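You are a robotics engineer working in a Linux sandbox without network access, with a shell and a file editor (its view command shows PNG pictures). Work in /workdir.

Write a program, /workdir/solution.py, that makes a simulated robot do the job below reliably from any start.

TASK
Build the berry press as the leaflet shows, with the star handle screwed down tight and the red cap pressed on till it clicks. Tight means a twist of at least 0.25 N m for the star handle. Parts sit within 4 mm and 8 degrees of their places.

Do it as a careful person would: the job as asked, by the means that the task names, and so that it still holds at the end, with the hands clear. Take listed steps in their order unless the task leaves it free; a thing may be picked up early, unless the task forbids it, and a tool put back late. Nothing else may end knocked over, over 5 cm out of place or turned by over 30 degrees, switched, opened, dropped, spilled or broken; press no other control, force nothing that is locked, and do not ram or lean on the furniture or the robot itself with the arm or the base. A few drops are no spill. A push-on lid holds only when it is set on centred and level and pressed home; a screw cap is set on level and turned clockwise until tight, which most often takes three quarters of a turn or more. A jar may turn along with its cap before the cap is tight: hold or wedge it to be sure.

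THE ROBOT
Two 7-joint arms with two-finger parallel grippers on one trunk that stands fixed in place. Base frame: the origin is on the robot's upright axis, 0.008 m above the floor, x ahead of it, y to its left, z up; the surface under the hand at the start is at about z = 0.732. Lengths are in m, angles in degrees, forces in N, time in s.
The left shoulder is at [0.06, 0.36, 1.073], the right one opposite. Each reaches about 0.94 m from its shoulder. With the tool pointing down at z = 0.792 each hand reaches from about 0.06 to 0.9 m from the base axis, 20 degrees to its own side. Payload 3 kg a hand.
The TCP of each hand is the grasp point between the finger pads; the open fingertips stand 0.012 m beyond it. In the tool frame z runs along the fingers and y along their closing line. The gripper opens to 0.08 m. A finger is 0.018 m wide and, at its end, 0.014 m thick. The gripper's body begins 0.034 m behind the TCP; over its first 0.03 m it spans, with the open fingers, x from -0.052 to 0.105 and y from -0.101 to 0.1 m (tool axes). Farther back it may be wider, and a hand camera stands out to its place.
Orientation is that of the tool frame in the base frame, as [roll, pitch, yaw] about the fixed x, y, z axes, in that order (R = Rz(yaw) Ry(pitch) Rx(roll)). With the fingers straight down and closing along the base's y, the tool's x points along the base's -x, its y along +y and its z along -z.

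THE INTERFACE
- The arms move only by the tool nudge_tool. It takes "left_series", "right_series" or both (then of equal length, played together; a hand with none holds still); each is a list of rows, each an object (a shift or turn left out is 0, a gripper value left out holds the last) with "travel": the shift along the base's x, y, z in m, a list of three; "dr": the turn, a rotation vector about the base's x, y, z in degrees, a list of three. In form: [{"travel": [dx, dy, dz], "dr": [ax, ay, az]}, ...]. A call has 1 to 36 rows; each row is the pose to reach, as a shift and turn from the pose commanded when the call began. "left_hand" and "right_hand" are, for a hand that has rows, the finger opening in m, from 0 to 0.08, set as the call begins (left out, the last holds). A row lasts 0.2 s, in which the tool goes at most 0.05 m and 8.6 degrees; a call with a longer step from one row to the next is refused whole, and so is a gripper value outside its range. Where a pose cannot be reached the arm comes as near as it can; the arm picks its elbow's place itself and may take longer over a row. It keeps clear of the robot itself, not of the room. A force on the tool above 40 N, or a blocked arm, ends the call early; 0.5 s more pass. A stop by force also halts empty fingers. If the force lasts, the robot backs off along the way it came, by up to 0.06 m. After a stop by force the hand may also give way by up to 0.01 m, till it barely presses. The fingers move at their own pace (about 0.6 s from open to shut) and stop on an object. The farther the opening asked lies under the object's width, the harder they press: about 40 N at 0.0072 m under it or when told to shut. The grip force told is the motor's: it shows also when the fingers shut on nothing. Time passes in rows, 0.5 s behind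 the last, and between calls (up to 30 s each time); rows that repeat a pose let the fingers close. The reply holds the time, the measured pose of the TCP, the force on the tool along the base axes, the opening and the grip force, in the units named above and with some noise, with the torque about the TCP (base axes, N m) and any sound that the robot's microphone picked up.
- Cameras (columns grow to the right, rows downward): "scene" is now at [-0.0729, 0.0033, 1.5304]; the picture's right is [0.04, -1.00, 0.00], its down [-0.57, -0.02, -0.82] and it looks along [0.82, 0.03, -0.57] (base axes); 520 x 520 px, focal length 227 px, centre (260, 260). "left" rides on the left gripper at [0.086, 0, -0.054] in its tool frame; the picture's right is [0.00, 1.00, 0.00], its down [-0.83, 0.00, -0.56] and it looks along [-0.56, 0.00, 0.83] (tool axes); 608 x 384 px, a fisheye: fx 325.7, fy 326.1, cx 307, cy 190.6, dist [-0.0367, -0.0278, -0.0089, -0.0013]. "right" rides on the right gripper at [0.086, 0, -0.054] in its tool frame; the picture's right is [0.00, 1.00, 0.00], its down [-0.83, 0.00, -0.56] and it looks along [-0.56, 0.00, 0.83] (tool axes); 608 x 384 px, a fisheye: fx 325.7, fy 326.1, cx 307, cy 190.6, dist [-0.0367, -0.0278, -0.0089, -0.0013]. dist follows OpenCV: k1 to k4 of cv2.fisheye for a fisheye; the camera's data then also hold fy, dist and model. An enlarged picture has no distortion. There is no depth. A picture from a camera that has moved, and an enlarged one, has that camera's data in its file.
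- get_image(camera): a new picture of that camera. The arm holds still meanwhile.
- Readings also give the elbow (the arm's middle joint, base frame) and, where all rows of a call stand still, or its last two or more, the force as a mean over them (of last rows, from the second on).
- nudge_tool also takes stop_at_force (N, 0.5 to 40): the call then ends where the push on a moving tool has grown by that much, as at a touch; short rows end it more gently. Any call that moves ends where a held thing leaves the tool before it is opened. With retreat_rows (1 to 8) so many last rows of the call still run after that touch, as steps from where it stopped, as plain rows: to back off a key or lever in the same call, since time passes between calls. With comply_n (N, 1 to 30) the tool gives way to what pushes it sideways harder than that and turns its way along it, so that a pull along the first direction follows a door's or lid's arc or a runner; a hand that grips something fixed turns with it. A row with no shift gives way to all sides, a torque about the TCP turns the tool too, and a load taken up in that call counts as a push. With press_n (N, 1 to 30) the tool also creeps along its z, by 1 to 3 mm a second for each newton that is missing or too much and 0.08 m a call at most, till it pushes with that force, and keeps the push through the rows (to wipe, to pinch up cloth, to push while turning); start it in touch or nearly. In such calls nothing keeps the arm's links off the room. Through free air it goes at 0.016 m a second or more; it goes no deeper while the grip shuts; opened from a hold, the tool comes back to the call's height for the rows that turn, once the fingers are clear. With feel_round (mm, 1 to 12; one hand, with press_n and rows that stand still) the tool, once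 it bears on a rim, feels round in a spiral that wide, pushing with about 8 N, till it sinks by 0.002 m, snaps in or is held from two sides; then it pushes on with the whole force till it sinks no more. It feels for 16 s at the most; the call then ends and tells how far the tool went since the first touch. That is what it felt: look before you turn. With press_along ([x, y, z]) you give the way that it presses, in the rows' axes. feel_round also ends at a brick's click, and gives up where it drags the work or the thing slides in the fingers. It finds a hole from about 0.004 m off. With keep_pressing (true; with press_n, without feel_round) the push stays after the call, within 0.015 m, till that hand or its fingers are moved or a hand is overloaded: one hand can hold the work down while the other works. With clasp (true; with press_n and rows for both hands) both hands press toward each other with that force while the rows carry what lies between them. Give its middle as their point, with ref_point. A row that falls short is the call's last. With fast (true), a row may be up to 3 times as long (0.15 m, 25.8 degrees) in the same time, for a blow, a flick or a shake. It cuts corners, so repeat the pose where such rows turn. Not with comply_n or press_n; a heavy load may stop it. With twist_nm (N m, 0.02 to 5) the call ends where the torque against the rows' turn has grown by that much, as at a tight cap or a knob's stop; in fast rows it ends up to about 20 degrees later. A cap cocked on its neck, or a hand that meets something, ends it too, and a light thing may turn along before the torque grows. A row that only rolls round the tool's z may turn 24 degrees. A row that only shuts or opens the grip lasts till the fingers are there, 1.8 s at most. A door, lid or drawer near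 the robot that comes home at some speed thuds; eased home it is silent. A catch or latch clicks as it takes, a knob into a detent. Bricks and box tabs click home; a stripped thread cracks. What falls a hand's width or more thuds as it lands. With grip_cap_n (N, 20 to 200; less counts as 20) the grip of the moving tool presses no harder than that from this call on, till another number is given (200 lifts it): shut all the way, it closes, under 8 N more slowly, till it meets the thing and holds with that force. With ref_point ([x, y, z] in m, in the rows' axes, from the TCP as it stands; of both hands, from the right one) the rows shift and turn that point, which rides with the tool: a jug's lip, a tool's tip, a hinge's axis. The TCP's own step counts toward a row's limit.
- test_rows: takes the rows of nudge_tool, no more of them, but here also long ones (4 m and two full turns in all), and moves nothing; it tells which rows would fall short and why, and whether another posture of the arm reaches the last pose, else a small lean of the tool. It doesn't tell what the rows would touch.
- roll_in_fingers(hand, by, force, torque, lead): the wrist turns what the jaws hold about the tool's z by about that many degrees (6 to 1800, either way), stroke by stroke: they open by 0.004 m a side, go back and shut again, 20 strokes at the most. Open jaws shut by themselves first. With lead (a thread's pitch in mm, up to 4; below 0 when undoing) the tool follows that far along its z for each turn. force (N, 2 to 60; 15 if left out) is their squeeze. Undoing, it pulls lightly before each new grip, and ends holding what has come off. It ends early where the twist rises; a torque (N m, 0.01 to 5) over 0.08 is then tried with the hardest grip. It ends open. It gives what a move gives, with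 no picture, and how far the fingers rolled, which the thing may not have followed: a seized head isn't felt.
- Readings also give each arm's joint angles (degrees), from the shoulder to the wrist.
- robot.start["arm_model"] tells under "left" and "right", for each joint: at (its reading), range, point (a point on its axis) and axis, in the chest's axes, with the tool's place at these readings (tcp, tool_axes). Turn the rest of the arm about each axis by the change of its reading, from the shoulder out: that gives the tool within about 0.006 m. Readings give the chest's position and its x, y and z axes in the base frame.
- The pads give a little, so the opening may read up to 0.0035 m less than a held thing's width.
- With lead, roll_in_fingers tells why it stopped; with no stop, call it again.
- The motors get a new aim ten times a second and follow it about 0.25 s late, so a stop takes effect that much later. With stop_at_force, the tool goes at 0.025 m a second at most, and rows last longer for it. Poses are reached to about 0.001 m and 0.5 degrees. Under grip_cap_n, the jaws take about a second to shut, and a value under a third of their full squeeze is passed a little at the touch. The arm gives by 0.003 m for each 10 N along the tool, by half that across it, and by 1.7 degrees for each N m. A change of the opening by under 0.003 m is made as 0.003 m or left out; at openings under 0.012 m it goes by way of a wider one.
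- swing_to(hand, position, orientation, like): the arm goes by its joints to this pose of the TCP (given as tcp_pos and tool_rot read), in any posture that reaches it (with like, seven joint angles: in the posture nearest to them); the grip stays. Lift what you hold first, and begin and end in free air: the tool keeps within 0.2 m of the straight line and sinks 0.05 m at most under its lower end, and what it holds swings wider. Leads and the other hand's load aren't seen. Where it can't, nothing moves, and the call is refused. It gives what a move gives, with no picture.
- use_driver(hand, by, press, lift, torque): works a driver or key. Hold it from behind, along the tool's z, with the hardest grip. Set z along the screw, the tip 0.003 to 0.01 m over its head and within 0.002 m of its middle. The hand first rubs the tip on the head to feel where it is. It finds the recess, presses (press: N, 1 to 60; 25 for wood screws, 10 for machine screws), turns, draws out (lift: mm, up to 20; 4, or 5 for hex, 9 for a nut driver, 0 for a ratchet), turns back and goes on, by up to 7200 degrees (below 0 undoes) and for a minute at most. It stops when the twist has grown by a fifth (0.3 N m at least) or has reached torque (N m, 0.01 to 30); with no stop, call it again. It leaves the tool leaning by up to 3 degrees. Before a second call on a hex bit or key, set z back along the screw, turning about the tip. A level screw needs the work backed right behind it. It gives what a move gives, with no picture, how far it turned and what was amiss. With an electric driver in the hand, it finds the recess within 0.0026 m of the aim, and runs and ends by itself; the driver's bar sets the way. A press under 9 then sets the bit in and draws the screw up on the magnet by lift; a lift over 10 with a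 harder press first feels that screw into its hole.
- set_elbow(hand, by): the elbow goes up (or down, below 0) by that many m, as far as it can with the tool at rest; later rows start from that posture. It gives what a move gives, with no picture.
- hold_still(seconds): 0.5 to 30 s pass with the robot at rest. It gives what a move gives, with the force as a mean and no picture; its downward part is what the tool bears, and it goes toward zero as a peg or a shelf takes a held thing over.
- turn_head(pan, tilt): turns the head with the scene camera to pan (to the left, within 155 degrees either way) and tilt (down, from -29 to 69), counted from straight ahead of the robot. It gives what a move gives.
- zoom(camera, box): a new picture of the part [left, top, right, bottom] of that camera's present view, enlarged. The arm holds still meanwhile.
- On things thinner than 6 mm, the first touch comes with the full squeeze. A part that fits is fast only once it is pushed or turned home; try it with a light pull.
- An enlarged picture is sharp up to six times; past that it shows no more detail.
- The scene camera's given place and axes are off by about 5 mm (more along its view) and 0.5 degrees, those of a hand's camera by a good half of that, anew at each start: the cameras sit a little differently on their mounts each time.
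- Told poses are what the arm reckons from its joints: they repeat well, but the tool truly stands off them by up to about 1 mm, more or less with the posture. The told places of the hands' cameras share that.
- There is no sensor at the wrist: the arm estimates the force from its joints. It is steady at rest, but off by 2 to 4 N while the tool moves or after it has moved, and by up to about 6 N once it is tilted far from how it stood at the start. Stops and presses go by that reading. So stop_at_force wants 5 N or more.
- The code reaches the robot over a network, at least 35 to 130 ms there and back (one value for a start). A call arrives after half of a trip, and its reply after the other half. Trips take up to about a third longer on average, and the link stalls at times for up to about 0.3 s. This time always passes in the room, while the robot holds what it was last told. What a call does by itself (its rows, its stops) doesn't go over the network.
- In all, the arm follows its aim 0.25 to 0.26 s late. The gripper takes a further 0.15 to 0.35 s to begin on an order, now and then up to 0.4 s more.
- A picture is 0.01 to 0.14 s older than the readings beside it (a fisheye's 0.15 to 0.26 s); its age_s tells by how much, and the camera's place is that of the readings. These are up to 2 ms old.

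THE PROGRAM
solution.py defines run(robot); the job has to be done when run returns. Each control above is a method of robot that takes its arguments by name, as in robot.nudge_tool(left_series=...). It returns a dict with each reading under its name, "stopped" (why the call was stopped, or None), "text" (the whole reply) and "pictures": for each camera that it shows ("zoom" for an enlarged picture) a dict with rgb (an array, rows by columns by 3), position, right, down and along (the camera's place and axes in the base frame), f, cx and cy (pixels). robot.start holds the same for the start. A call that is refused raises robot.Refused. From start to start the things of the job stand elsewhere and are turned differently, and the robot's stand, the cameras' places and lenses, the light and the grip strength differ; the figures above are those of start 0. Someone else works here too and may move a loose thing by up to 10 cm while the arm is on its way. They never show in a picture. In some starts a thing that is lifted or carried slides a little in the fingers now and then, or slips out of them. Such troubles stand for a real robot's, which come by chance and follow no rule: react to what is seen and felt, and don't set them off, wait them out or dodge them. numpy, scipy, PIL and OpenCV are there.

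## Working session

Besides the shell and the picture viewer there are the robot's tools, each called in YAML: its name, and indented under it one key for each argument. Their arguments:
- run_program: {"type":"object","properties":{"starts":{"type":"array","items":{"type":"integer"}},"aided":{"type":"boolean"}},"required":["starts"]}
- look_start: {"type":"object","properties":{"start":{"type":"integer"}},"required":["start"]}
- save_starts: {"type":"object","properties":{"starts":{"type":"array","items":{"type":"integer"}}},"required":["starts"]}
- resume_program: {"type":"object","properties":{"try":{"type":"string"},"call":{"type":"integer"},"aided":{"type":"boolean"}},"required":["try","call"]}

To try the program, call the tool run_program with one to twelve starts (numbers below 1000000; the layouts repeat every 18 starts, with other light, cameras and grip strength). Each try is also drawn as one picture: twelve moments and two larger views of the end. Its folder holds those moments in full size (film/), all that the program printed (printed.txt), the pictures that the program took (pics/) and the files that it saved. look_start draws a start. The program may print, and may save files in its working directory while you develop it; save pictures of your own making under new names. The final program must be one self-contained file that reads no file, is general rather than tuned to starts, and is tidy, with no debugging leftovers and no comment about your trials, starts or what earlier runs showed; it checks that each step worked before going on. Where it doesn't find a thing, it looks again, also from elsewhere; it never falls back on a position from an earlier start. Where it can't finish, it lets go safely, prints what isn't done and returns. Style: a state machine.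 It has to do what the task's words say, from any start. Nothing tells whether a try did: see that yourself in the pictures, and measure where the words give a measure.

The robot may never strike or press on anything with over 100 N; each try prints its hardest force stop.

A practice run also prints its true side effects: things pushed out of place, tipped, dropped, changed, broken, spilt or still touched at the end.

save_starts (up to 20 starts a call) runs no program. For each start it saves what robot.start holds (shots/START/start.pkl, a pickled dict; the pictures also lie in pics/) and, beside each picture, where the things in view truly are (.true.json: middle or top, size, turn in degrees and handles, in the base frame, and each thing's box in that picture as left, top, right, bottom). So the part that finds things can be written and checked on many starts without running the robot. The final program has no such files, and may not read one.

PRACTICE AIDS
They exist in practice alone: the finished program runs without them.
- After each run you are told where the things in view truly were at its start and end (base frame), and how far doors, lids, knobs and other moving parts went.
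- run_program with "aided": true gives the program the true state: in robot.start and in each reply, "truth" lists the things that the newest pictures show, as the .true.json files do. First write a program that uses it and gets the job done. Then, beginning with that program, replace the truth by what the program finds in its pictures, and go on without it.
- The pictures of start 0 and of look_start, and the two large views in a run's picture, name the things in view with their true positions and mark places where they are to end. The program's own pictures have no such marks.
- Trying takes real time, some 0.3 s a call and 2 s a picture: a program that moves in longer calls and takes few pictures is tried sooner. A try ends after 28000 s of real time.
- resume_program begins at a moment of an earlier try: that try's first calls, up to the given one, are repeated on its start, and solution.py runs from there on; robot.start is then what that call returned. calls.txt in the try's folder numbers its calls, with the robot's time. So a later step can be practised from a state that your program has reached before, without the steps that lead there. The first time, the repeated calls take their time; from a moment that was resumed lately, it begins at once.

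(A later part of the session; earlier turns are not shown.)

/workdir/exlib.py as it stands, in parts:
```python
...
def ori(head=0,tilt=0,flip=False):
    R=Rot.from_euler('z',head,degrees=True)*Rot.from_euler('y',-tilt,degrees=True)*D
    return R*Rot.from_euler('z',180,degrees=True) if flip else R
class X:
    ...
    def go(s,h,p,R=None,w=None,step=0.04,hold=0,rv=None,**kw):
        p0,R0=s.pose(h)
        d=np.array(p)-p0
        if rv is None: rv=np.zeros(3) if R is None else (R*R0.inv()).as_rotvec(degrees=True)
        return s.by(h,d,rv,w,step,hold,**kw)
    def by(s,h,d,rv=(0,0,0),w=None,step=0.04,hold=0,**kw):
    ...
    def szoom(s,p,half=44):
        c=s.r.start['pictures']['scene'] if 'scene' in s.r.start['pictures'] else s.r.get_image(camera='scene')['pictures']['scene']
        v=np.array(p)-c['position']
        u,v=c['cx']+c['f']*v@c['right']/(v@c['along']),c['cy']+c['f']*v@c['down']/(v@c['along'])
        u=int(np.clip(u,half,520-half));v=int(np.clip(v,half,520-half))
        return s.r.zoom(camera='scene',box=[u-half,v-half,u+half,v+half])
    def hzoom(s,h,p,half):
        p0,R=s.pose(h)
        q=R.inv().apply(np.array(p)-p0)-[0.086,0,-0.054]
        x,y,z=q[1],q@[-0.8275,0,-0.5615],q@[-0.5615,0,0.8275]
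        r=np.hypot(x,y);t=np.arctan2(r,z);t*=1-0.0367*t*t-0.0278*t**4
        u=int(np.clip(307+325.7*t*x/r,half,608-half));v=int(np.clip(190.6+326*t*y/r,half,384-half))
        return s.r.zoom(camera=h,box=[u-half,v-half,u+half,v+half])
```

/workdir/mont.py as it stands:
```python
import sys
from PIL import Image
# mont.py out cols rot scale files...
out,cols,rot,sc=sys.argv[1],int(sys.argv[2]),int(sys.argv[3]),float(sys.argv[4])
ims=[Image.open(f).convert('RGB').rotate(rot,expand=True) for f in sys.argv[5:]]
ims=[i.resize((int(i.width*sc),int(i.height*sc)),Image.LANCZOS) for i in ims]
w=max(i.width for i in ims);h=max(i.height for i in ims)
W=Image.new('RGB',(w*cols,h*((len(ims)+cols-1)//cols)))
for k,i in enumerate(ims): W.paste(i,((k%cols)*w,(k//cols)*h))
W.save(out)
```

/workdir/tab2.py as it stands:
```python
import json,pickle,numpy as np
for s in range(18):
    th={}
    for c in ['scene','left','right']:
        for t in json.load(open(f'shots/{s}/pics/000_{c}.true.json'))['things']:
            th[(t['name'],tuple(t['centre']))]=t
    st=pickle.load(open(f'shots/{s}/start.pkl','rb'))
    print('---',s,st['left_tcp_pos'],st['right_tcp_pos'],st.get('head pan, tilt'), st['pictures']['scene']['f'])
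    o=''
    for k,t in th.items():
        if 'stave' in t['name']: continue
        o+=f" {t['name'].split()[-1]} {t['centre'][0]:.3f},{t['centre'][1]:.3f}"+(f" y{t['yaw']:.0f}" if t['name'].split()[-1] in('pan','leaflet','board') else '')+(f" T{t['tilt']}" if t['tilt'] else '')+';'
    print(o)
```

run_program:
  starts: [0]
  aided: true

```text
start 0: the program ran to its end; ended at 51 s after 37 calls; force stops 0; side effects: bp stave7 is still touched; picture: runs/003_start0/film.png
truly, at the start (base frame, m): berry press pan middle [0.654, 0.003, 0.826], turned -84.0 degrees; oak stave middle [0.695, 0.153, 0.786], turned -84.0 degrees; oak stave middle [0.69, 0.205, 0.786], turned -84.0 degrees; oak stave middle [0.685, 0.257, 0.786], turned -84.0 degrees; oak stave middle [0.679, 0.308, 0.786], turned -84.0 degrees; oak stave middle [0.596, 0.143, 0.786], turned -84.0 degrees; oak stave middle [0.591, 0.195, 0.786], turned -84.0 degrees; oak stave middle [0.585, 0.246, 0.786], turned -84.0 degrees; oak stave middle [0.58, 0.298, 0.786], turned -84.0 degrees; basket hoop middle [0.734, -0.169, 0.75], turned -84.0 degrees; pressing plate middle [0.742, -0.358, 0.762], turned -84.0 degrees; spacer block middle [0.625, -0.408, 0.76], turned 82.0 degrees; thrust washer middle [0.616, -0.198, 0.746], turned 47.0 degrees; star handle middle [0.586, -0.315, 0.753], turned 3.0 degrees; spindle cap middle [0.532, 0.273, 0.751], turned -131.0 degrees; berry press leaflet middle [0.951, -0.24, 0.865], turned -78.0 degrees
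truly, at the end (base frame, m): berry press pan middle [0.654, 0.003, 0.826], turned -84.0 degrees; oak stave middle [0.695, 0.153, 0.786], turned -84.0 degrees; oak stave middle [0.69, 0.205, 0.786], turned -84.0 degrees; oak stave middle [0.685, 0.257, 0.786], turned -84.0 degrees; oak stave middle [0.679, 0.308, 0.786], turned -84.0 degrees; oak stave middle [0.596, 0.143, 0.786], turned -84.0 degrees; oak stave middle [0.591, 0.195, 0.786], turned -84.0 degrees; oak stave middle [0.585, 0.246, 0.786], turned -84.0 degrees; oak stave middle [0.451, -0.034, 1.1], turned 180.0 degrees; basket hoop middle [0.734, -0.169, 0.75], turned -84.0 degrees; pressing plate middle [0.742, -0.358, 0.762], turned -84.0 degrees; spacer block middle [0.625, -0.409, 0.76], turned 82.0 degrees; thrust washer middle [0.616, -0.198, 0.746], turned 47.0 degrees; star handle middle [0.586, -0.315, 0.753], turned 3.0 degrees; spindle cap middle [0.532, 0.273, 0.751], turned -131.0 degrees; press parts board middle [0.661, 0.004, 0.744], turned -84.0 degrees
 'foot_top_z': [0.732, 0.755]}]
swing 50.9 left [0.4506, -0.0002, 1.1001] [89.9, 39.6, -0.2] F [-1.4, -3.4, -1.1] T [0.0, -0.25, -0.18] w 0.009 39.4 q [-61.4, -49.1, 79.4, 147.9, 135.4, 111.8, -171.6] None []
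[{'name': 'berry press pan', 'centre': [0.654, 0.003, 0.826], 'size': [0.168, 0.192, 0.17], 'yaw': -84.0, 'tilt': 0, 'foot_top_z': [0.741, 0.911]}, {'name': 'oak stave', 'centre': [0.695, 0.153, 0.786], 'size': [0.009, 0.029, 0.09], 'yaw': -84.0, 'tilt': 0, 'foot_top_z': [0.741, 0.831]}, {'name': 'oak stave', 'centre': [0.69, 0.205, 0.786], 'size': [0.009, 0.029, 0.09], 'yaw': -84.0, 'tilt': 0, 'foot_top_z': [0.741, 0.831]}, {'name': 'oak stave', 'centre': [0.685, 0.257, 0.786], 'size': [0.009, 0.029, 0.09], 'yaw': -84.0, 'tilt': 0, 'foot_top_z': [0.741, 0.831]}, {'name': 'oak stave', 'centre': [0.679, 0.308, 0.786], 'size': [0.009, 0.029, 0.09], 'yaw': -84.0, 'tilt': 0, 'foot_top_z': [0.741, 0.831]}, {'name': 'oak stave', 'centre': [0.596, 0.143, 0.786], 'size': [0.009, 0.029, 0.09], 'yaw': -84.0, 'tilt': 0, 'foot_top_z': [0.741, 0.831]}, {'name': 'oak stave', 'centre': [0.591, 0.195, 0.786], 'size': [0.009, 0.029, 0.09], 'yaw': -84.0, 'tilt': 0, 'foot_top_z': [0.741, 0.831]}, {'name': 'oak stave', 'centre': [0.585, 0.246, 0.786], 'size': [0.009, 0.029, 0.09], 'yaw': -84.0, 'tilt': 0, 'foot_top_z': [0.741, 0.831]}, {'name': 'oak stave', 'centre': [0.451, -0.034, 1.1], 'size': [0.009, 0.029, 0.09], 'yaw': 180.0, 'tilt': 90, 'foot_top_z': [1.087, 1.113]}, {'name': 'basket hoop', 'centre': [0.734, -0.169, 0.75], 'size': [0.116, 0.116, 0.018], 'yaw': -84.0, 'tilt': 0, 'foot_top_z': [0.741, 0.759]}, {'name': 'pressing plate', 'centre': [0.742, -0.358, 0.762], 'size': [0.078, 0.078, 0.042], 'yaw': -84.0, 'tilt': 0, 'foot_top_z': [0.741, 0.783]}, {'name': 'spacer block', 'centre': [0.625, -0.409, 0.76], 'size': [0.046, 0.046, 0.044], 'yaw': 82.0, 'tilt': 16, 'foot_top_z': [0.731, 0.788]}, {'name': 'thrust washer', 'centre': [0.616, -0.198, 0.746], 'size': [0.03, 0.03, 0.01], 'yaw':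 47.0, 'tilt': 0, 'foot_top_z': [0.741, 0.751]}, {'name': 'star handle', 'centre': [0.586, -0.315, 0.753], 'size': [0.054, 0.049, 0.024], 'yaw': 3.0, 'tilt': 0, 'foot_top_z': [0.741, 0.765]}, {'name': 'spindle cap', 'centre': [0.532, 0.273, 0.751], 'size': [0.018, 0.018, 0.02], 'yaw': -131.0, 'tilt': 0, 'foot_top_z': [0.741, 0.761]}, {'name': 'press parts board', 'centre': [0.661, 0.004, 0.744], 'size': [0.78, 0.256, 0.023], 'yaw': -84.0, 'tilt': 0, 'foot_top_z': [0.732, 0.755]}]
```

```bash
cd /workdir; ls runs runs/003*/pics | grep -v json | tr '\n' ' '; cut -c1-330 runs/003*/printed.txt | head -20
```

```text
runs: 002_start0 003_start0  runs/003_start0/pics: 000_left.png 000_right.png 000_scene.png 004_zoom.png 005_zoom.png 007_zoom.png 008_left.png 012_zoom.png 013_zoom.png 016_zoom.png 017_left.png 023_zoom.png 024_zoom.png 025_zoom.png 030_zoom.png 031_zoom.png 036_left.png 040_left.png 042_zoom.png 045_zoom.png {'name': 'berry press pan', 'centre': [0.654, 0.003, 0.826], 'size': [0.168, 0.192, 0.17], 'yaw': -84.0, 'tilt': 0, 'foot_top_z': [0.741, 0.911]}
 3.2 right [0.4008, -0.5496, 1.0999] [180.0, 0.0, -180.0] F [-0.9, 0.0, -0.9] T [-0.01, -0.21, 0.03] w 0.0799 0.0 q [-10.2, -30.5, -16.9, 143.2, -9.2, 66.6, -21.1] None []
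swing 6.5 left [0.4501, 0.0003, 1.0999] [-89.7, 50.4, 179.8] F [-0.2, -0.4, -0.8] T [-0.18, -0.46, -0.26] w 0.0799 0.1 q [21.7, -5.9, 2.7, 143.7, 108.4, 74.6, -100.7] None []
 9.1 left [0.4497, 0.0004, 1.1] [-89.7, 50.4, -179.9] F [0.7, -0.7, -0.4] T [-0.06, -0.45, -0.4] w 0.0099 0.0 q [21.7, -6.2, 2.7, 144.0, 108.8, 74.3, -100.8] None []
 11.9 left [0.4497, 0.0004, 1.1] [-89.7, 50.4, -179.9] F [0.8, -0.7, -0.5] T [-0.07, -0.45, -0.4] w 0.0799 0.1 q [21.7, -6.2, 2.7, 144.0, 108.8, 74.3, -100.8] None []
swing 15.1 left [0.4504, 0.0006, 1.0999] [89.9, 39.4, -0.4] F [-1.3, -3.9, -1.0] T [-0.11, -0.25, -0.18] w 0.0799 0.0 q [-61.7, -49.0, 79.5, 147.8, 135.1, 112.1, -171.9] None []
 17.9 left [0.4504, 0.0004, 1.1] [89.9, 39.4, -0.4] F [-1.3, -3.7, -1.1] T [-0.12, -0.28, -0.16] w 0.0097 0.0 q [-61.6, -49.0, 79.4, 147.8, 135.1, 112.0, -171.8] None []
 20.7 left [0.4503, 0.0004, 1.1] [89.9, 39.4, -0.4] F [-1.2, -3.7, -1.0] T [-0.12, -0.28, -0.16] w 0.0799 0.2 q [-61.6, -49.0, 79.4, 147.8, 135.1, 112.0, -171.8] None []
swing 24.9 left [0.4998, 0.3008, 1.0504] [-179.9, -0.2, -179.8] F [-0.8, 0.1, -0.7] T [0.01, -0.05, -0.2] w 0.0799 0.1 q [-70.6, -50.6, 67.2, 135.9, 47.3, 76.0, -29.0] None []
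 27.3 left [0.6, -0.0009, 0.9786] [179.9, 0.2, 179.7] F [-1.8, 0.4, -0.3] T [-0.13, -0.12, -0.12] w 0.0799 0.1 q [-87.7, -57.4, 100.8, 97.6, 58.0, 76.6, 1.5] None []
 29.3 left [0.6002, 0.0, 0.8807] [180.0, 50.1, -179.7] F [-1.6, 0.0, 1.2] T [-0.13, -0.22, 0.13] w 0.0799 0.1 q [-71.7, -77.8, 112.4, 115.2, 99.3, 14.9, -13.3] None []
 31.8 left [0.6003, 0.0001, 0.9802] [180.0, 0.0, 180.0] F [-1.0, 1.0, -0.5] T [0.01, -0.12, 0.03] w 0.0799 0.1 q [-88.0, -56.1, 101.6, 97.7, 56.8, 76.1, 2.1] None []
 34.0 left [0.4991, 0.2893, 0.9798] [-179.8, 0.1, 179.9] F [-1.3, 0.3, -1.9] T [0.12, 0.02, 0.04] w 0.0799 0.2 q [-71.9, -48.7, 76.8, 140.7, 53.3, 66.3, -29.7] None []
 36.0 left [0.5305, 0.2943, 0.8703] [180.0, 49.9, -174.1] F [-3.8, 0.6, 1.9] T [-0.1, -0.24, 0.05] w 0.0799 0.0 q [-73.2, -69.1, 107.6, 147.6, 148.5, 29.7, -73.7] None []
 38.3 left [0.58, 0.2978, 0.8996] [180.0, -0.1, -173.8] F [-0.7, 2.3, -1.3] T [-0.26, -0.05, -0.06] w 0.0349 0.0 q [-97.3, -47.9, 101.3, 128.0, 58.8, 58.2, -25.6] None []
 39.3 left [0.5799, 0.2974, 0.8201] [179.9, -0.1, -174.3] F [-0.9, 0.4, 0.3] T [0.11, -0.02, 0.0] w 0.0349 0.0 q [-105.4, -52.3, 113.6, 126.6, 67.2, 51.8, -30.0] None []
 41.5 left [0.58, 0.2974, 0.8202] [179.9, -0.1, -174.3] F [-0.7, 0.4, 0.5] T [0.09, 0.02, 0.0] w 0.009 40.0 q [-105.3, -52.3, 113.6, 126.6, 67.2, 51.8, -30.0] None []
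 43.0 left [0.5804, 0.298, 0.8303] [179.9, -0.1, -174.3] F [-2.0, 0.8, -2.6] T [0.0, -0.17, -0.19] w 0.009 39.7 q [-104.4, -51.5, 112.2, 126.9, 66.1, 52.5, -29.5] None []
 44.8 left [0.5801, 0.2982, 1.0306] [179.9, -0.1, -174.3] F [-0.6, 2.7, -1.2] T [-0.07, -0.01, -0.03] w 0.009 39.7 q [-87.4, -43.9, 82.8, 123.2, 46.4, 71.3, -20.3] None []
swing 48.0 left [0.4497, 0.0003, 1.0997] [-89.8, 50.4, 179.8] F [0.3, -0.6, -0.5] T [-0.01, -0.13, -0.28] w 0.009 39.6 q [-5.8, -7.1, 29.6, 144.1, 109.9, 77.1, -99.9] None []
```

```bash
cd /workdir; P=runs/003_start0/pics; python3 mont.py a.png 3 0 1 $P/004_zoom.png $P/005_zoom.png $P/042_zoom.png $P/012_zoom.png $P/016_zoom.png $P/045_zoom.png;  python3 mont.py b.png 3 180 1 $P/023_zoom.png $P/024_zoom.png $P/025_zoom.png $P/030_zoom.png $P/031_zoom.png $P/040_left.png
```

```text
(no output)
```

View /workdir/a.png

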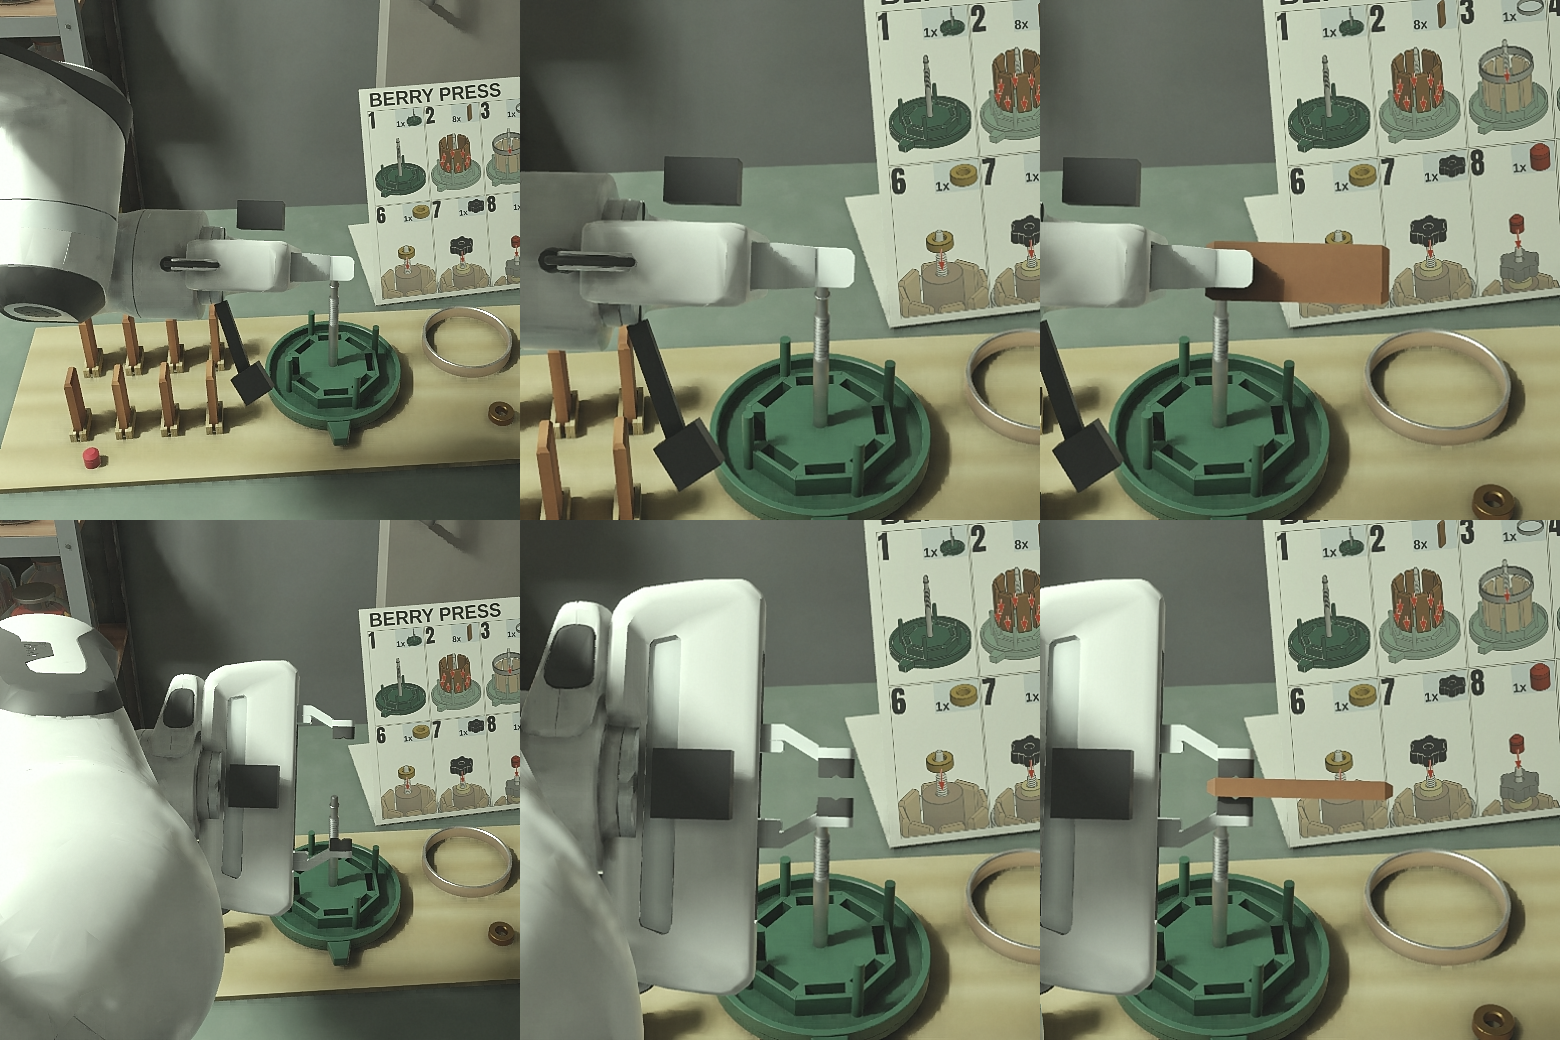

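View /workdir/b.png

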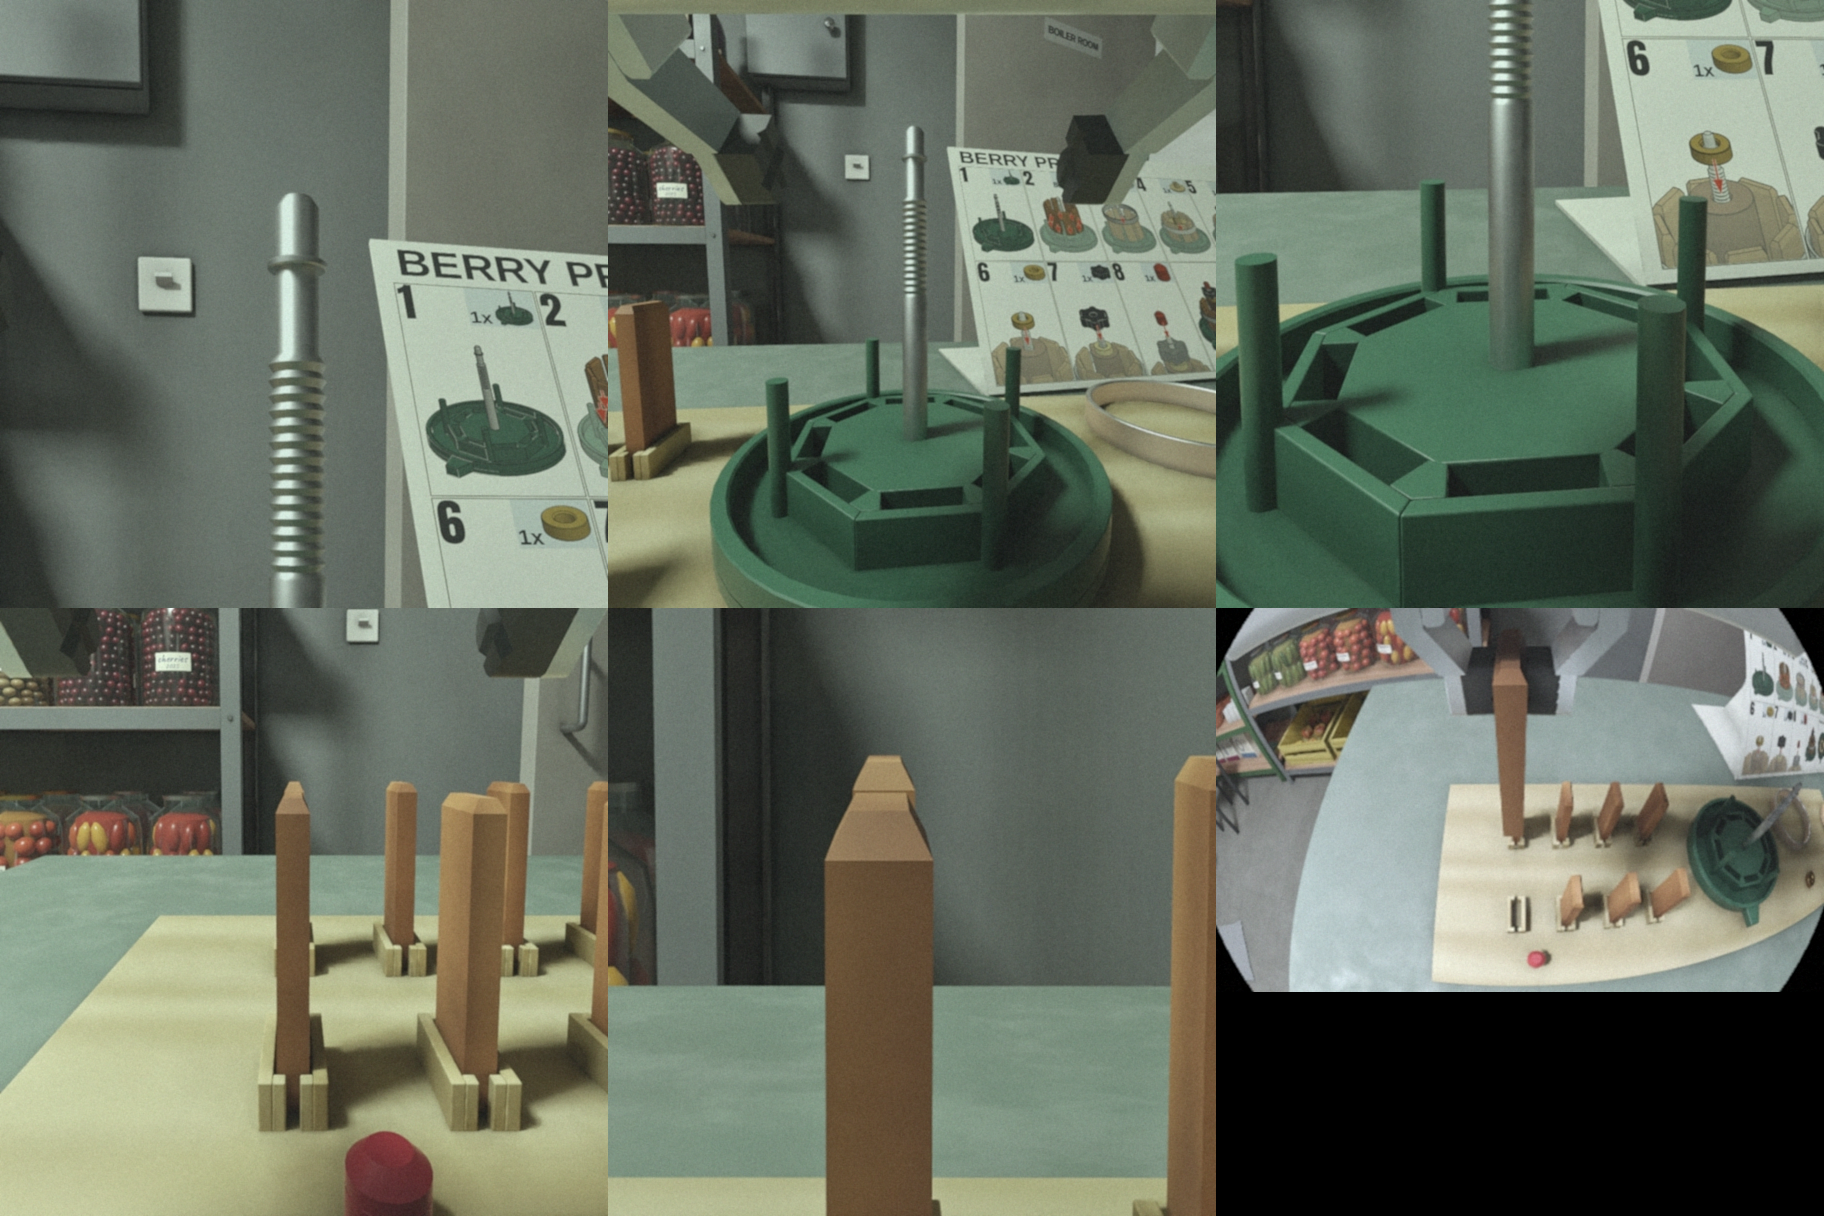

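save_starts:
  starts: [18,36,22,40,25,28,1000,50004]

```text
shots/18: start.pkl, pics/000_scene.true.json, pics/000_right.true.json, pics/000_left.true.json
shots/36: start.pkl, pics/000_scene.true.json, pics/000_right.true.json, pics/000_left.true.json
shots/22: start.pkl, pics/000_scene.true.json, pics/000_right.true.json, pics/000_left.true.json
shots/40: start.pkl, pics/000_scene.true.json, pics/000_right.true.json, pics/000_left.true.json
shots/25: start.pkl, pics/000_scene.true.json, pics/000_right.true.json, pics/000_left.true.json
shots/28: start.pkl, pics/000_scene.true.json, pics/000_right.true.json, pics/000_left.true.json
shots/1000: start.pkl, pics/000_scene.true.json, pics/000_right.true.json, pics/000_left.true.json
shots/50004: start.pkl, pics/000_scene.true.json, pics/000_right.true.json, pics/000_left.true.json
```

```bash
cd /workdir; sed -i 's/for s in range(18)/import sys\nfor s in map(int,sys.argv[1:])/' tab2.py; python3 tab2.py 0 18 36 50004 4 22 40 7 25 10 28 1000
cp exlib.py solution.py; cat >> solution.py <<'E'
def run(robot):
    x=X(robot)
    T={t['name']:t for t in robot.start['truth']}
    P=np.array([0.666,0.004,0.766])
    x.go('left',[0.45,0.45,1.08])
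    # views of the pan from several sides
    for hd,tl,fl,off in ((0,0,0,[0,0,0.19]),(70,0,0,[0,0,0.19]),(140,0,0,[0,0,0.19]),(210,0,0,[0,0,0.19])):
        x.go('right',P+off,ori(hd,tl,fl))
        x.hzoom('right',P,125)
    x.go('right',[0.6,-0.2,0.96],ori(100,0))
    for n,half in (('basket hoop',130),('pressing plate',100),('spacer block',80),('star handle',70),('thrust washer',55)):
        c=np.array(T[n]['centre'])
        for hd,tl in ((90,0),(45,40)):
            R=ori(hd,tl)
            p=c-R.apply(np.array([0.086,0,-0.054])+0.2*np.array([-0.5615,0,0.8275]))
            p[2]=max(p[2],0.87)
            x.go('right',p,R)
            x.hzoom('right',c,half)
    x.go('right',[0.6,-0.2,0.98],ori(45,0))
    x.go('right',[P[0],P[1],0.98],ori(0,0),w=0.03)
    x.go('right',[P[0],P[1],0.895],ori(0,0),hold=3)
    x.by('right',[0,0,0],w=0,hold=6)
    x.by('right',[0,0,0.008],step=0.002,hold=4)
    print(x.last.get('truth'))
    x.by('right',[0,0,-0.008],step=0.002,hold=4)
    for i in range(3): x.by('right',[-0.02,0.01,0],step=0.004,hold=0)
    for i in range(3): x.by('right',[0,0,0],[0,0,-15])
    x.by('right',[0,0,0],w=0.04,hold=5)
    x.by('right',[0,0,0.1])
    r=x.szoom(P)
    print([t for t in r['truth'] if 'pan' in t['name']])
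E
```

```text
--- 0 [0.5519, 0.2935, 1.0769] [0.5987, -0.2524, 1.096] [2.1, 34.6] 227.3
 pan 0.654,0.003 y-84; hoop 0.734,-0.169; plate 0.742,-0.358; block 0.625,-0.408 T16; washer 0.616,-0.198; handle 0.586,-0.315; cap 0.532,0.273; leaflet 0.951,-0.240 y-78;
--- 18 [0.5892, 0.2002, 1.0361] [0.6154, -0.2144, 1.0102] [-7.2, 35.5] 231.8
 pan 0.654,0.003 y-84; hoop 0.734,-0.170; plate 0.742,-0.358; block 0.624,-0.409 T16; washer 0.616,-0.198; handle 0.586,-0.315; cap 0.532,0.273; board 0.661,0.004 y-84;
--- 36 [0.5054, 0.1847, 0.9956] [0.5243, -0.2063, 1.0151] [-6.4, 40.7] 216.1
 pan 0.654,0.003 y-84; hoop 0.734,-0.169; plate 0.742,-0.358; block 0.625,-0.408 T16; washer 0.616,-0.198; handle 0.586,-0.315; cap 0.532,0.273; board 0.661,0.004 y-84;
--- 50004 [0.5025, 0.2794, 1.0781] [0.5729, -0.2056, 1.0384] [-3.7, 44.4] 218.9
 pan 0.654,0.003 y-84; hoop 0.734,-0.169; plate 0.742,-0.358; block 0.625,-0.408 T16; washer 0.616,-0.198; handle 0.586,-0.315; cap 0.532,0.273; board 0.661,0.004 y-84;
--- 4 [0.3557, 0.6585, 1.0735] [0.6688, -0.1858, 1.0879] [2.9, 30.1] 205.1
 pan 0.791,0.044 y-93; hoop 0.842,-0.139; plate 0.818,-0.364 T11; block 0.690,-0.116; washer 0.673,-0.292; handle 0.740,-0.256; cap 0.810,0.356; board 0.798,0.044 y-93;
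--- 22 [0.3909, 0.6184, 1.008] [0.6073, -0.2901, 1.0959] [-10.8, 47.8] 255.4
 pan 0.785,-0.056 y-93; hoop 0.837,-0.239; plate 0.813,-0.463 T11; block 0.685,-0.216; washer 0.667,-0.392; handle 0.734,-0.355;
--- 40 [0.6558, 0.2026, 1.048] [0.471, -0.2181, 1.0693] [-2.3, 42.2] 252.7
 pan 0.638,0.003 y-93; hoop 0.690,-0.180; plate 0.666,-0.405 T11; block 0.538,-0.158; washer 0.521,-0.333; handle 0.587,-0.297; cap 0.657,0.315; board 0.645,0.002 y-93;
--- 7 [0.5399, 0.0941, 1.0216] [0.4701, -0.2882, 1.0324] [-8.4, 42.9] 225.1
 pan 0.703,-0.126 y-96; hoop 0.752,-0.345; plate 0.739,-0.493; block 0.619,-0.309; washer 0.563,-0.373; handle 0.571,-0.487; cap 0.622,0.256; board 0.710,-0.126 y-96;
--- 25 [0.5393, 0.2829, 1.1042] [0.5329, -0.1876, 1.0228] [1.3, 33.5] 221.8
 pan 0.774,0.068 y-96; hoop 0.822,-0.151; plate 0.810,-0.300; block 0.689,-0.115; washer 0.633,-0.180; handle 0.642,-0.293; cap 0.693,0.450;
--- 10 [0.4587, 0.3094, 1.0308] [0.6137, -0.1641, 1.0274] [4.8, 45.9] 236.4
 pan 0.585,0.085 y3; hoop 0.667,-0.105; plate 0.650,-0.281; block 0.512,-0.107; washer 0.493,-0.247; handle 0.481,-0.321 T2; cap 0.474,0.308 T90; leaflet 0.888,-0.175 y-93;
--- 28 [0.615, 0.2966, 1.1067] [0.5876, -0.2437, 0.9991] [0.6, 47.6] 247.5
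 pan 0.633,0.034 y3; hoop 0.715,-0.157; plate 0.699,-0.333; block 0.560,-0.159; washer 0.541,-0.298; handle 0.529,-0.373 T2; cap 0.523,0.256 T90; board 0.666,0.025 y-92;
--- 1000 [0.5662, 0.2725, 1.0328] [0.5075, -0.2296, 1.0] [-0.4, 52.5] 212.5
 pan 0.633,0.034 y3; hoop 0.715,-0.157; plate 0.699,-0.333; block 0.560,-0.159; washer 0.541,-0.298; handle 0.529,-0.373 T2; cap 0.523,0.256 T90; board 0.666,0.025 y-92;
```

run_program:
  starts: [0]
  aided: true

```text
start 0: the program ran to its end; ended at 63 s after 45 calls; force stops 0; side effects: none; picture: runs/005_start0/film.png
truly, at the start (base frame, m): berry press pan middle [0.654, 0.003, 0.826], turned -84.0 degrees; oak stave middle [0.695, 0.153, 0.786], turned -84.0 degrees; oak stave middle [0.69, 0.205, 0.786], turned -84.0 degrees; oak stave middle [0.685, 0.257, 0.786], turned -84.0 degrees; oak stave middle [0.679, 0.308, 0.786], turned -84.0 degrees; oak stave middle [0.596, 0.143, 0.786], turned -84.0 degrees; oak stave middle [0.591, 0.195, 0.786], turned -84.0 degrees; oak stave middle [0.585, 0.246, 0.786], turned -84.0 degrees; oak stave middle [0.58, 0.298, 0.786], turned -84.0 degrees; basket hoop middle [0.734, -0.169, 0.75], turned -84.0 degrees; pressing plate middle [0.742, -0.358, 0.762], turned -84.0 degrees; spacer block middle [0.625, -0.408, 0.76], turned 82.0 degrees; thrust washer middle [0.616, -0.198, 0.746], turned 47.0 degrees; star handle middle [0.586, -0.315, 0.753], turned 3.0 degrees; spindle cap middle [0.532, 0.273, 0.751], turned -131.0 degrees; berry press leaflet middle [0.951, -0.24, 0.865], turned -78.0 degrees
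truly, at the end (base frame, m): berry press pan middle [0.614, 0.001, 0.826], turned -102.0 degrees; oak stave middle [0.695, 0.154, 0.786], turned -84.0 degrees; oak stave middle [0.69, 0.205, 0.786], turned -84.0 degrees; oak stave middle [0.684, 0.257, 0.786], turned -84.0 degrees; oak stave middle [0.679, 0.309, 0.786], turned -84.0 degrees; oak stave middle [0.596, 0.143, 0.786], turned -84.0 degrees; oak stave middle [0.59, 0.195, 0.786], turned -84.0 degrees; oak stave middle [0.585, 0.247, 0.786], turned -84.0 degrees; oak stave middle [0.579, 0.298, 0.786], turned -84.0 degrees; basket hoop middle [0.734, -0.169, 0.75], turned -84.0 degrees; pressing plate middle [0.742, -0.357, 0.762], turned -84.0 degrees; spacer block middle [0.624, -0.408, 0.76], turned 83.0 degrees; thrust washer middle [0.615, -0.198, 0.746], turned 47.0 degrees; star handle middle [0.585, -0.314, 0.753], turned 3.0 degrees; spindle cap middle [0.532, 0.273, 0.751], turned -131.0 degrees; press parts board middle [0.661, 0.004, 0.744], turned -84.0 degrees
ntre': [0.742, -0.358, 0.762], 'size': [0.078, 0.078, 0.042], 'yaw': -84.0, 'tilt': 0, 'foot_top_z': [0.741, 0.783]}, {'name': 'spacer block', 'centre': [0.625, -0.409, 0.76], 'size': [0.046, 0.046, 0.044], 'yaw': 82.0, 'tilt': 16, 'foot_top_z': [0.731, 0.788]}, {'name': 'thrust washer', 'centre': [0.616, -0.198, 0.746], 'size': [0.03, 0.03, 0.01], 'yaw': 47.0, 'tilt': 0, 'foot_top_z': [0.741, 0.751]}, {'name': 'star handle', 'centre': [0.586, -0.315, 0.753], 'size': [0.054, 0.049, 0.024], 'yaw': 3.0, 'tilt': 0, 'foot_top_z': [0.741, 0.765]}, {'name': 'spindle cap', 'centre': [0.532, 0.273, 0.751], 'size': [0.018, 0.018, 0.02], 'yaw': -131.0, 'tilt': 0, 'foot_top_z': [0.741, 0.761]}, {'name': 'press parts board', 'centre': [0.661, 0.004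, 0.744], 'size': [0.78, 0.256, 0.023], 'yaw': -84.0, 'tilt': 0, 'foot_top_z': [0.732, 0.755]}]
 50.3 right [0.666, 0.0044, 0.8953] [-179.9, -0.3, -179.9] F [0.5, -0.2, -1.4] T [0.03, -0.09, -0.05] w 0.0113 39.6 q [10.2, 42.4, 26.3, 87.2, -21.1, 55.7, 42.5] None []
 52.0 right [0.6528, 0.0082, 0.8999] [-179.9, 0.3, 179.7] F [12.4, -10.1, 5.0] T [0.22, 0.02, 0.0] w 0.0113 40.3 q [10.3, 40.1, 26.5, 90.4, -21.0, 54.3, 44.0] None []
 53.9 right [0.6338, 0.0195, 0.9051] [179.9, 0.8, 179.6] F [12.3, -11.1, 15.5] T [0.25, -0.11, -0.02] w 0.0113 41.0 q [11.0, 37.7, 27.0, 93.8, -20.8, 52.8, 46.0] None []
 55.6 right [0.614, 0.0322, 0.9044] [179.6, 0.8, 179.8] F [16.8, -2.1, 13.1] T [0.25, -0.16, 0.03] w 0.0106 39.7 q [11.8, 36.2, 27.4, 96.6, -20.6, 51.3, 47.7] None []
 56.6 right [0.6127, 0.029, 0.9042] [180.0, 0.5, 165.1] F [10.0, -9.8, 13.2] T [-0.15, 0.21, 0.15] w 0.0106 39.5 q [14.2, 35.3, 24.5, 96.9, -18.4, 51.4, 61.1] None []
 57.6 right [0.6126, 0.0267, 0.9034] [-179.5, 0.7, 150.0] F [7.8, -14.5, 16.2] T [-0.52, 0.27, 0.22] w 0.0108 40.6 q [16.9, 34.7, 21.3, 96.9, -16.5, 51.6, 75.1] None []
 58.6 right [0.6127, 0.0268, 0.9032] [179.9, 0.6, 135.0] F [7.3, -14.0, 15.4] T [-0.24, -0.14, 0.14] w 0.0113 39.3 q [19.1, 34.1, 18.5, 97.3, -14.0, 50.7, 88.5] None []
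 62.1 right [0.6153, 0.0216, 0.9018] [-179.7, 0.8, 134.6] F [0.9, -0.7, -2.0] T [0.0, 0.14, 0.15] w 0.0402 0.1 q [19.0, 34.1, 18.1, 97.3, -14.0, 50.9, 88.5] None []
 63.3 right [0.6059, 0.0343, 0.995] [179.8, 0.1, 135.3] F [-0.5, -0.8, -1.2] T [0.1, -0.24, 0.11] w 0.0402 0.0 q [18.9, 26.9, 20.0, 94.3, -10.3, 60.4, 86.7] None []
[{'name': 'berry press pan', 'centre': [0.614, 0.001, 0.826], 'size': [0.168, 0.192, 0.17], 'yaw': -102.0, 'tilt': 0, 'foot_top_z': [0.741, 0.911]}]
```

```bash
cd /workdir; grep -v "^\[" runs/005*/printed.txt | tail -13 | head -6 | cut -c1-200; P=runs/005_start0/pics; ls $P/*zoom.png | tr '\n' ' '; python3 mont.py a.png 5 180 0.62 $P/*zoom.png
```

```text
 41.2 right [0.6658, 0.0044, 0.9801] [-180.0, 0.3, 179.9] F [-0.5, -1.1, -1.1] T [0.09, -0.16, 0.09] w 0.0298 0.0 q [10.2, 35.8, 27.0, 84.7, -17.5, 63.5, 40.7] None []
 43.1 right [0.666, 0.0045, 0.8952] [180.0, -0.2, -179.8] F [0.5, -0.3, -1.4] T [0.06, -0.09, 0.0] w 0.0298 0.1 q [10.1, 42.4, 26.4, 87.2, -21.2, 55.7, 42.4] None []
 45.5 right [0.6661, 0.0044, 0.8953] [-179.9, -0.2, -179.8] F [0.5, -0.5, -1.4] T [0.05, -0.12, 0.0] w 0.0113 40.2 q [10.1, 42.4, 26.4, 87.2, -21.2, 55.7, 42.4] None []
 47.9 right [0.666, 0.0044, 0.8953] [-179.9, -0.5, -179.9] F [4.8, 2.8, -14.6] T [0.07, -0.11, 0.0] w 0.0113 40.0 q [10.1, 42.4, 26.4, 87.0, -21.0, 56.0, 42.4] None []
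 50.3 right [0.666, 0.0044, 0.8953] [-179.9, -0.3, -179.9] F [0.5, -0.2, -1.4] T [0.03, -0.09, -0.05] w 0.0113 39.6 q [10.2, 42.4, 26.3, 87.2, -21.1, 55.7, 42.5] None []
 52.0 right [0.6528, 0.0082, 0.8999] [-179.9, 0.3, 179.7] F [12.4, -10.1, 5.0] T [0.22, 0.02, 0.0] w 0.0113 40.3 q [10.3, 40.1, 26.5, 90.4, -21.0, 54.3, 44.0] None []
runs/005_start0/pics/003_zoom.png runs/005_start0/pics/006_zoom.png runs/005_start0/pics/008_zoom.png runs/005_start0/pics/011_zoom.png runs/005_start0/pics/015_zoom.png runs/005_start0/pics/017_zoom.png runs/005_start0/pics/019_zoom.png runs/005_start0/pics/022_zoom.png runs/005_start0/pics/024_zoom.png runs/005_start0/pics/026_zoom.png runs/005_start0/pics/029_zoom.png runs/005_start0/pics/031_zoom.png runs/005_start0/pics/033_zoom.png runs/005_start0/pics/036_zoom.png runs/005_start0/pics/055_zoom.png 
```

View /workdir/a.png

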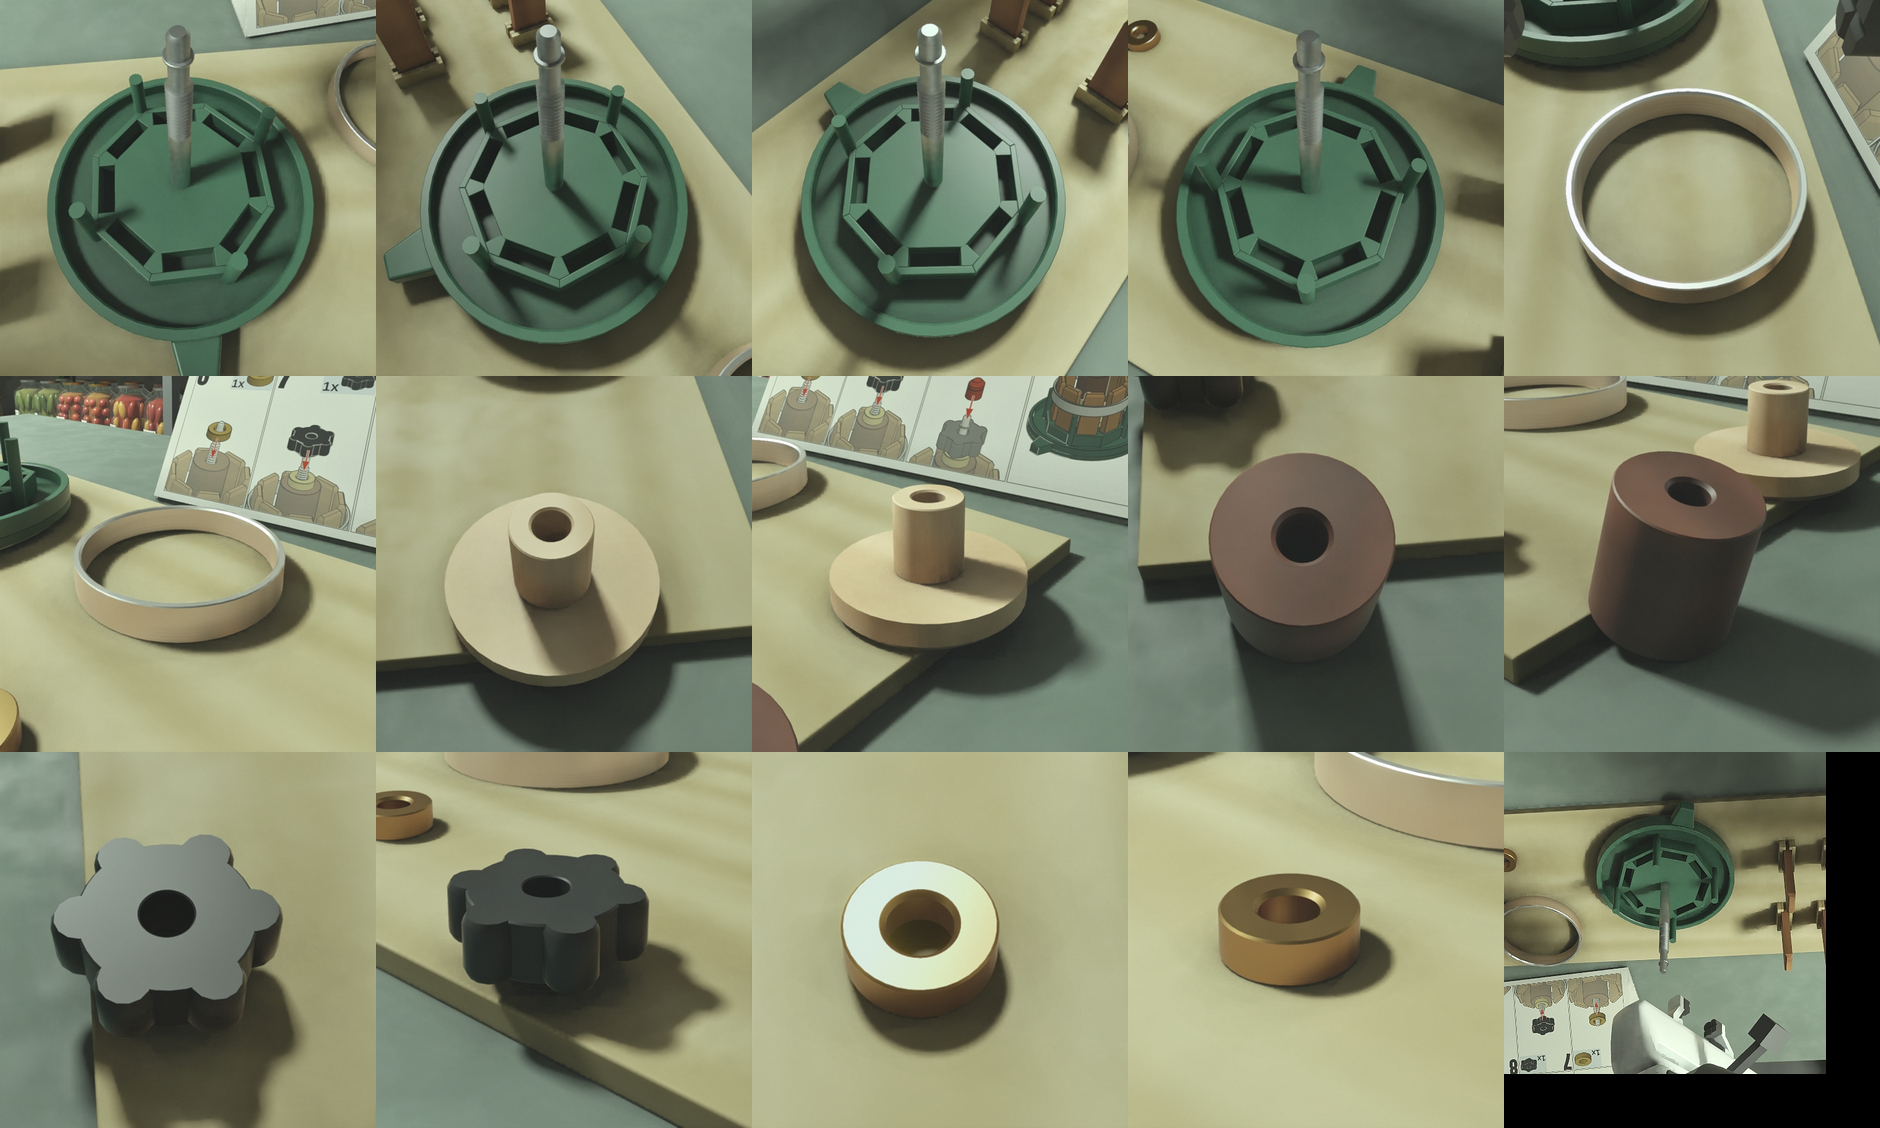

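save_starts:
  starts: [19,20,21,23,24,26,27,29,30,31,32,33,34,35,37,38,39,41,42,43]

```text
shots/19: start.pkl, pics/000_scene.true.json, pics/000_right.true.json, pics/000_left.true.json
shots/20: start.pkl, pics/000_scene.true.json, pics/000_right.true.json, pics/000_left.true.json
shots/21: start.pkl, pics/000_scene.true.json, pics/000_right.true.json, pics/000_left.true.json
shots/23: start.pkl, pics/000_scene.true.json, pics/000_right.true.json, pics/000_left.true.json
shots/24: start.pkl, pics/000_scene.true.json, pics/000_right.true.json, pics/000_left.true.json
shots/26: start.pkl, pics/000_scene.true.json, pics/000_right.true.json, pics/000_left.true.json
shots/27: start.pkl, pics/000_scene.true.json, pics/000_right.true.json, pics/000_left.true.json
shots/29: start.pkl, pics/000_scene.true.json, pics/000_right.true.json, pics/000_left.true.json
shots/30: start.pkl, pics/000_scene.true.json, pics/000_right.true.json, pics/000_left.true.json
shots/31: start.pkl, pics/000_scene.true.json, pics/000_right.true.json, pics/000_left.true.json
shots/32: start.pkl, pics/000_scene.true.json, pics/000_right.true.json, pics/000_left.true.json
shots/33: start.pkl, pics/000_scene.true.json, pics/000_right.true.json, pics/000_left.true.json
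shots/34: start.pkl, pics/000_scene.true.json, pics/000_right.true.json, pics/000_left.true.json
shots/35: start.pkl, pics/000_scene.true.json, pics/000_right.true.json, pics/000_left.true.json
shots/37: start.pkl, pics/000_scene.true.json, pics/000_right.true.json, pics/000_left.true.json
shots/38: start.pkl, pics/000_scene.true.json, pics/000_right.true.json, pics/000_left.true.json
shots/39: start.pkl, pics/000_scene.true.json, pics/000_right.true.json, pics/000_left.true.json
shots/41: start.pkl, pics/000_scene.true.json, pics/000_right.true.json, pics/000_left.true.json
shots/42: start.pkl, pics/000_scene.true.json, pics/000_right.true.json, pics/000_left.true.json
shots/43: start.pkl, pics/000_scene.true.json, pics/000_right.true.json, pics/000_left.true.json
```

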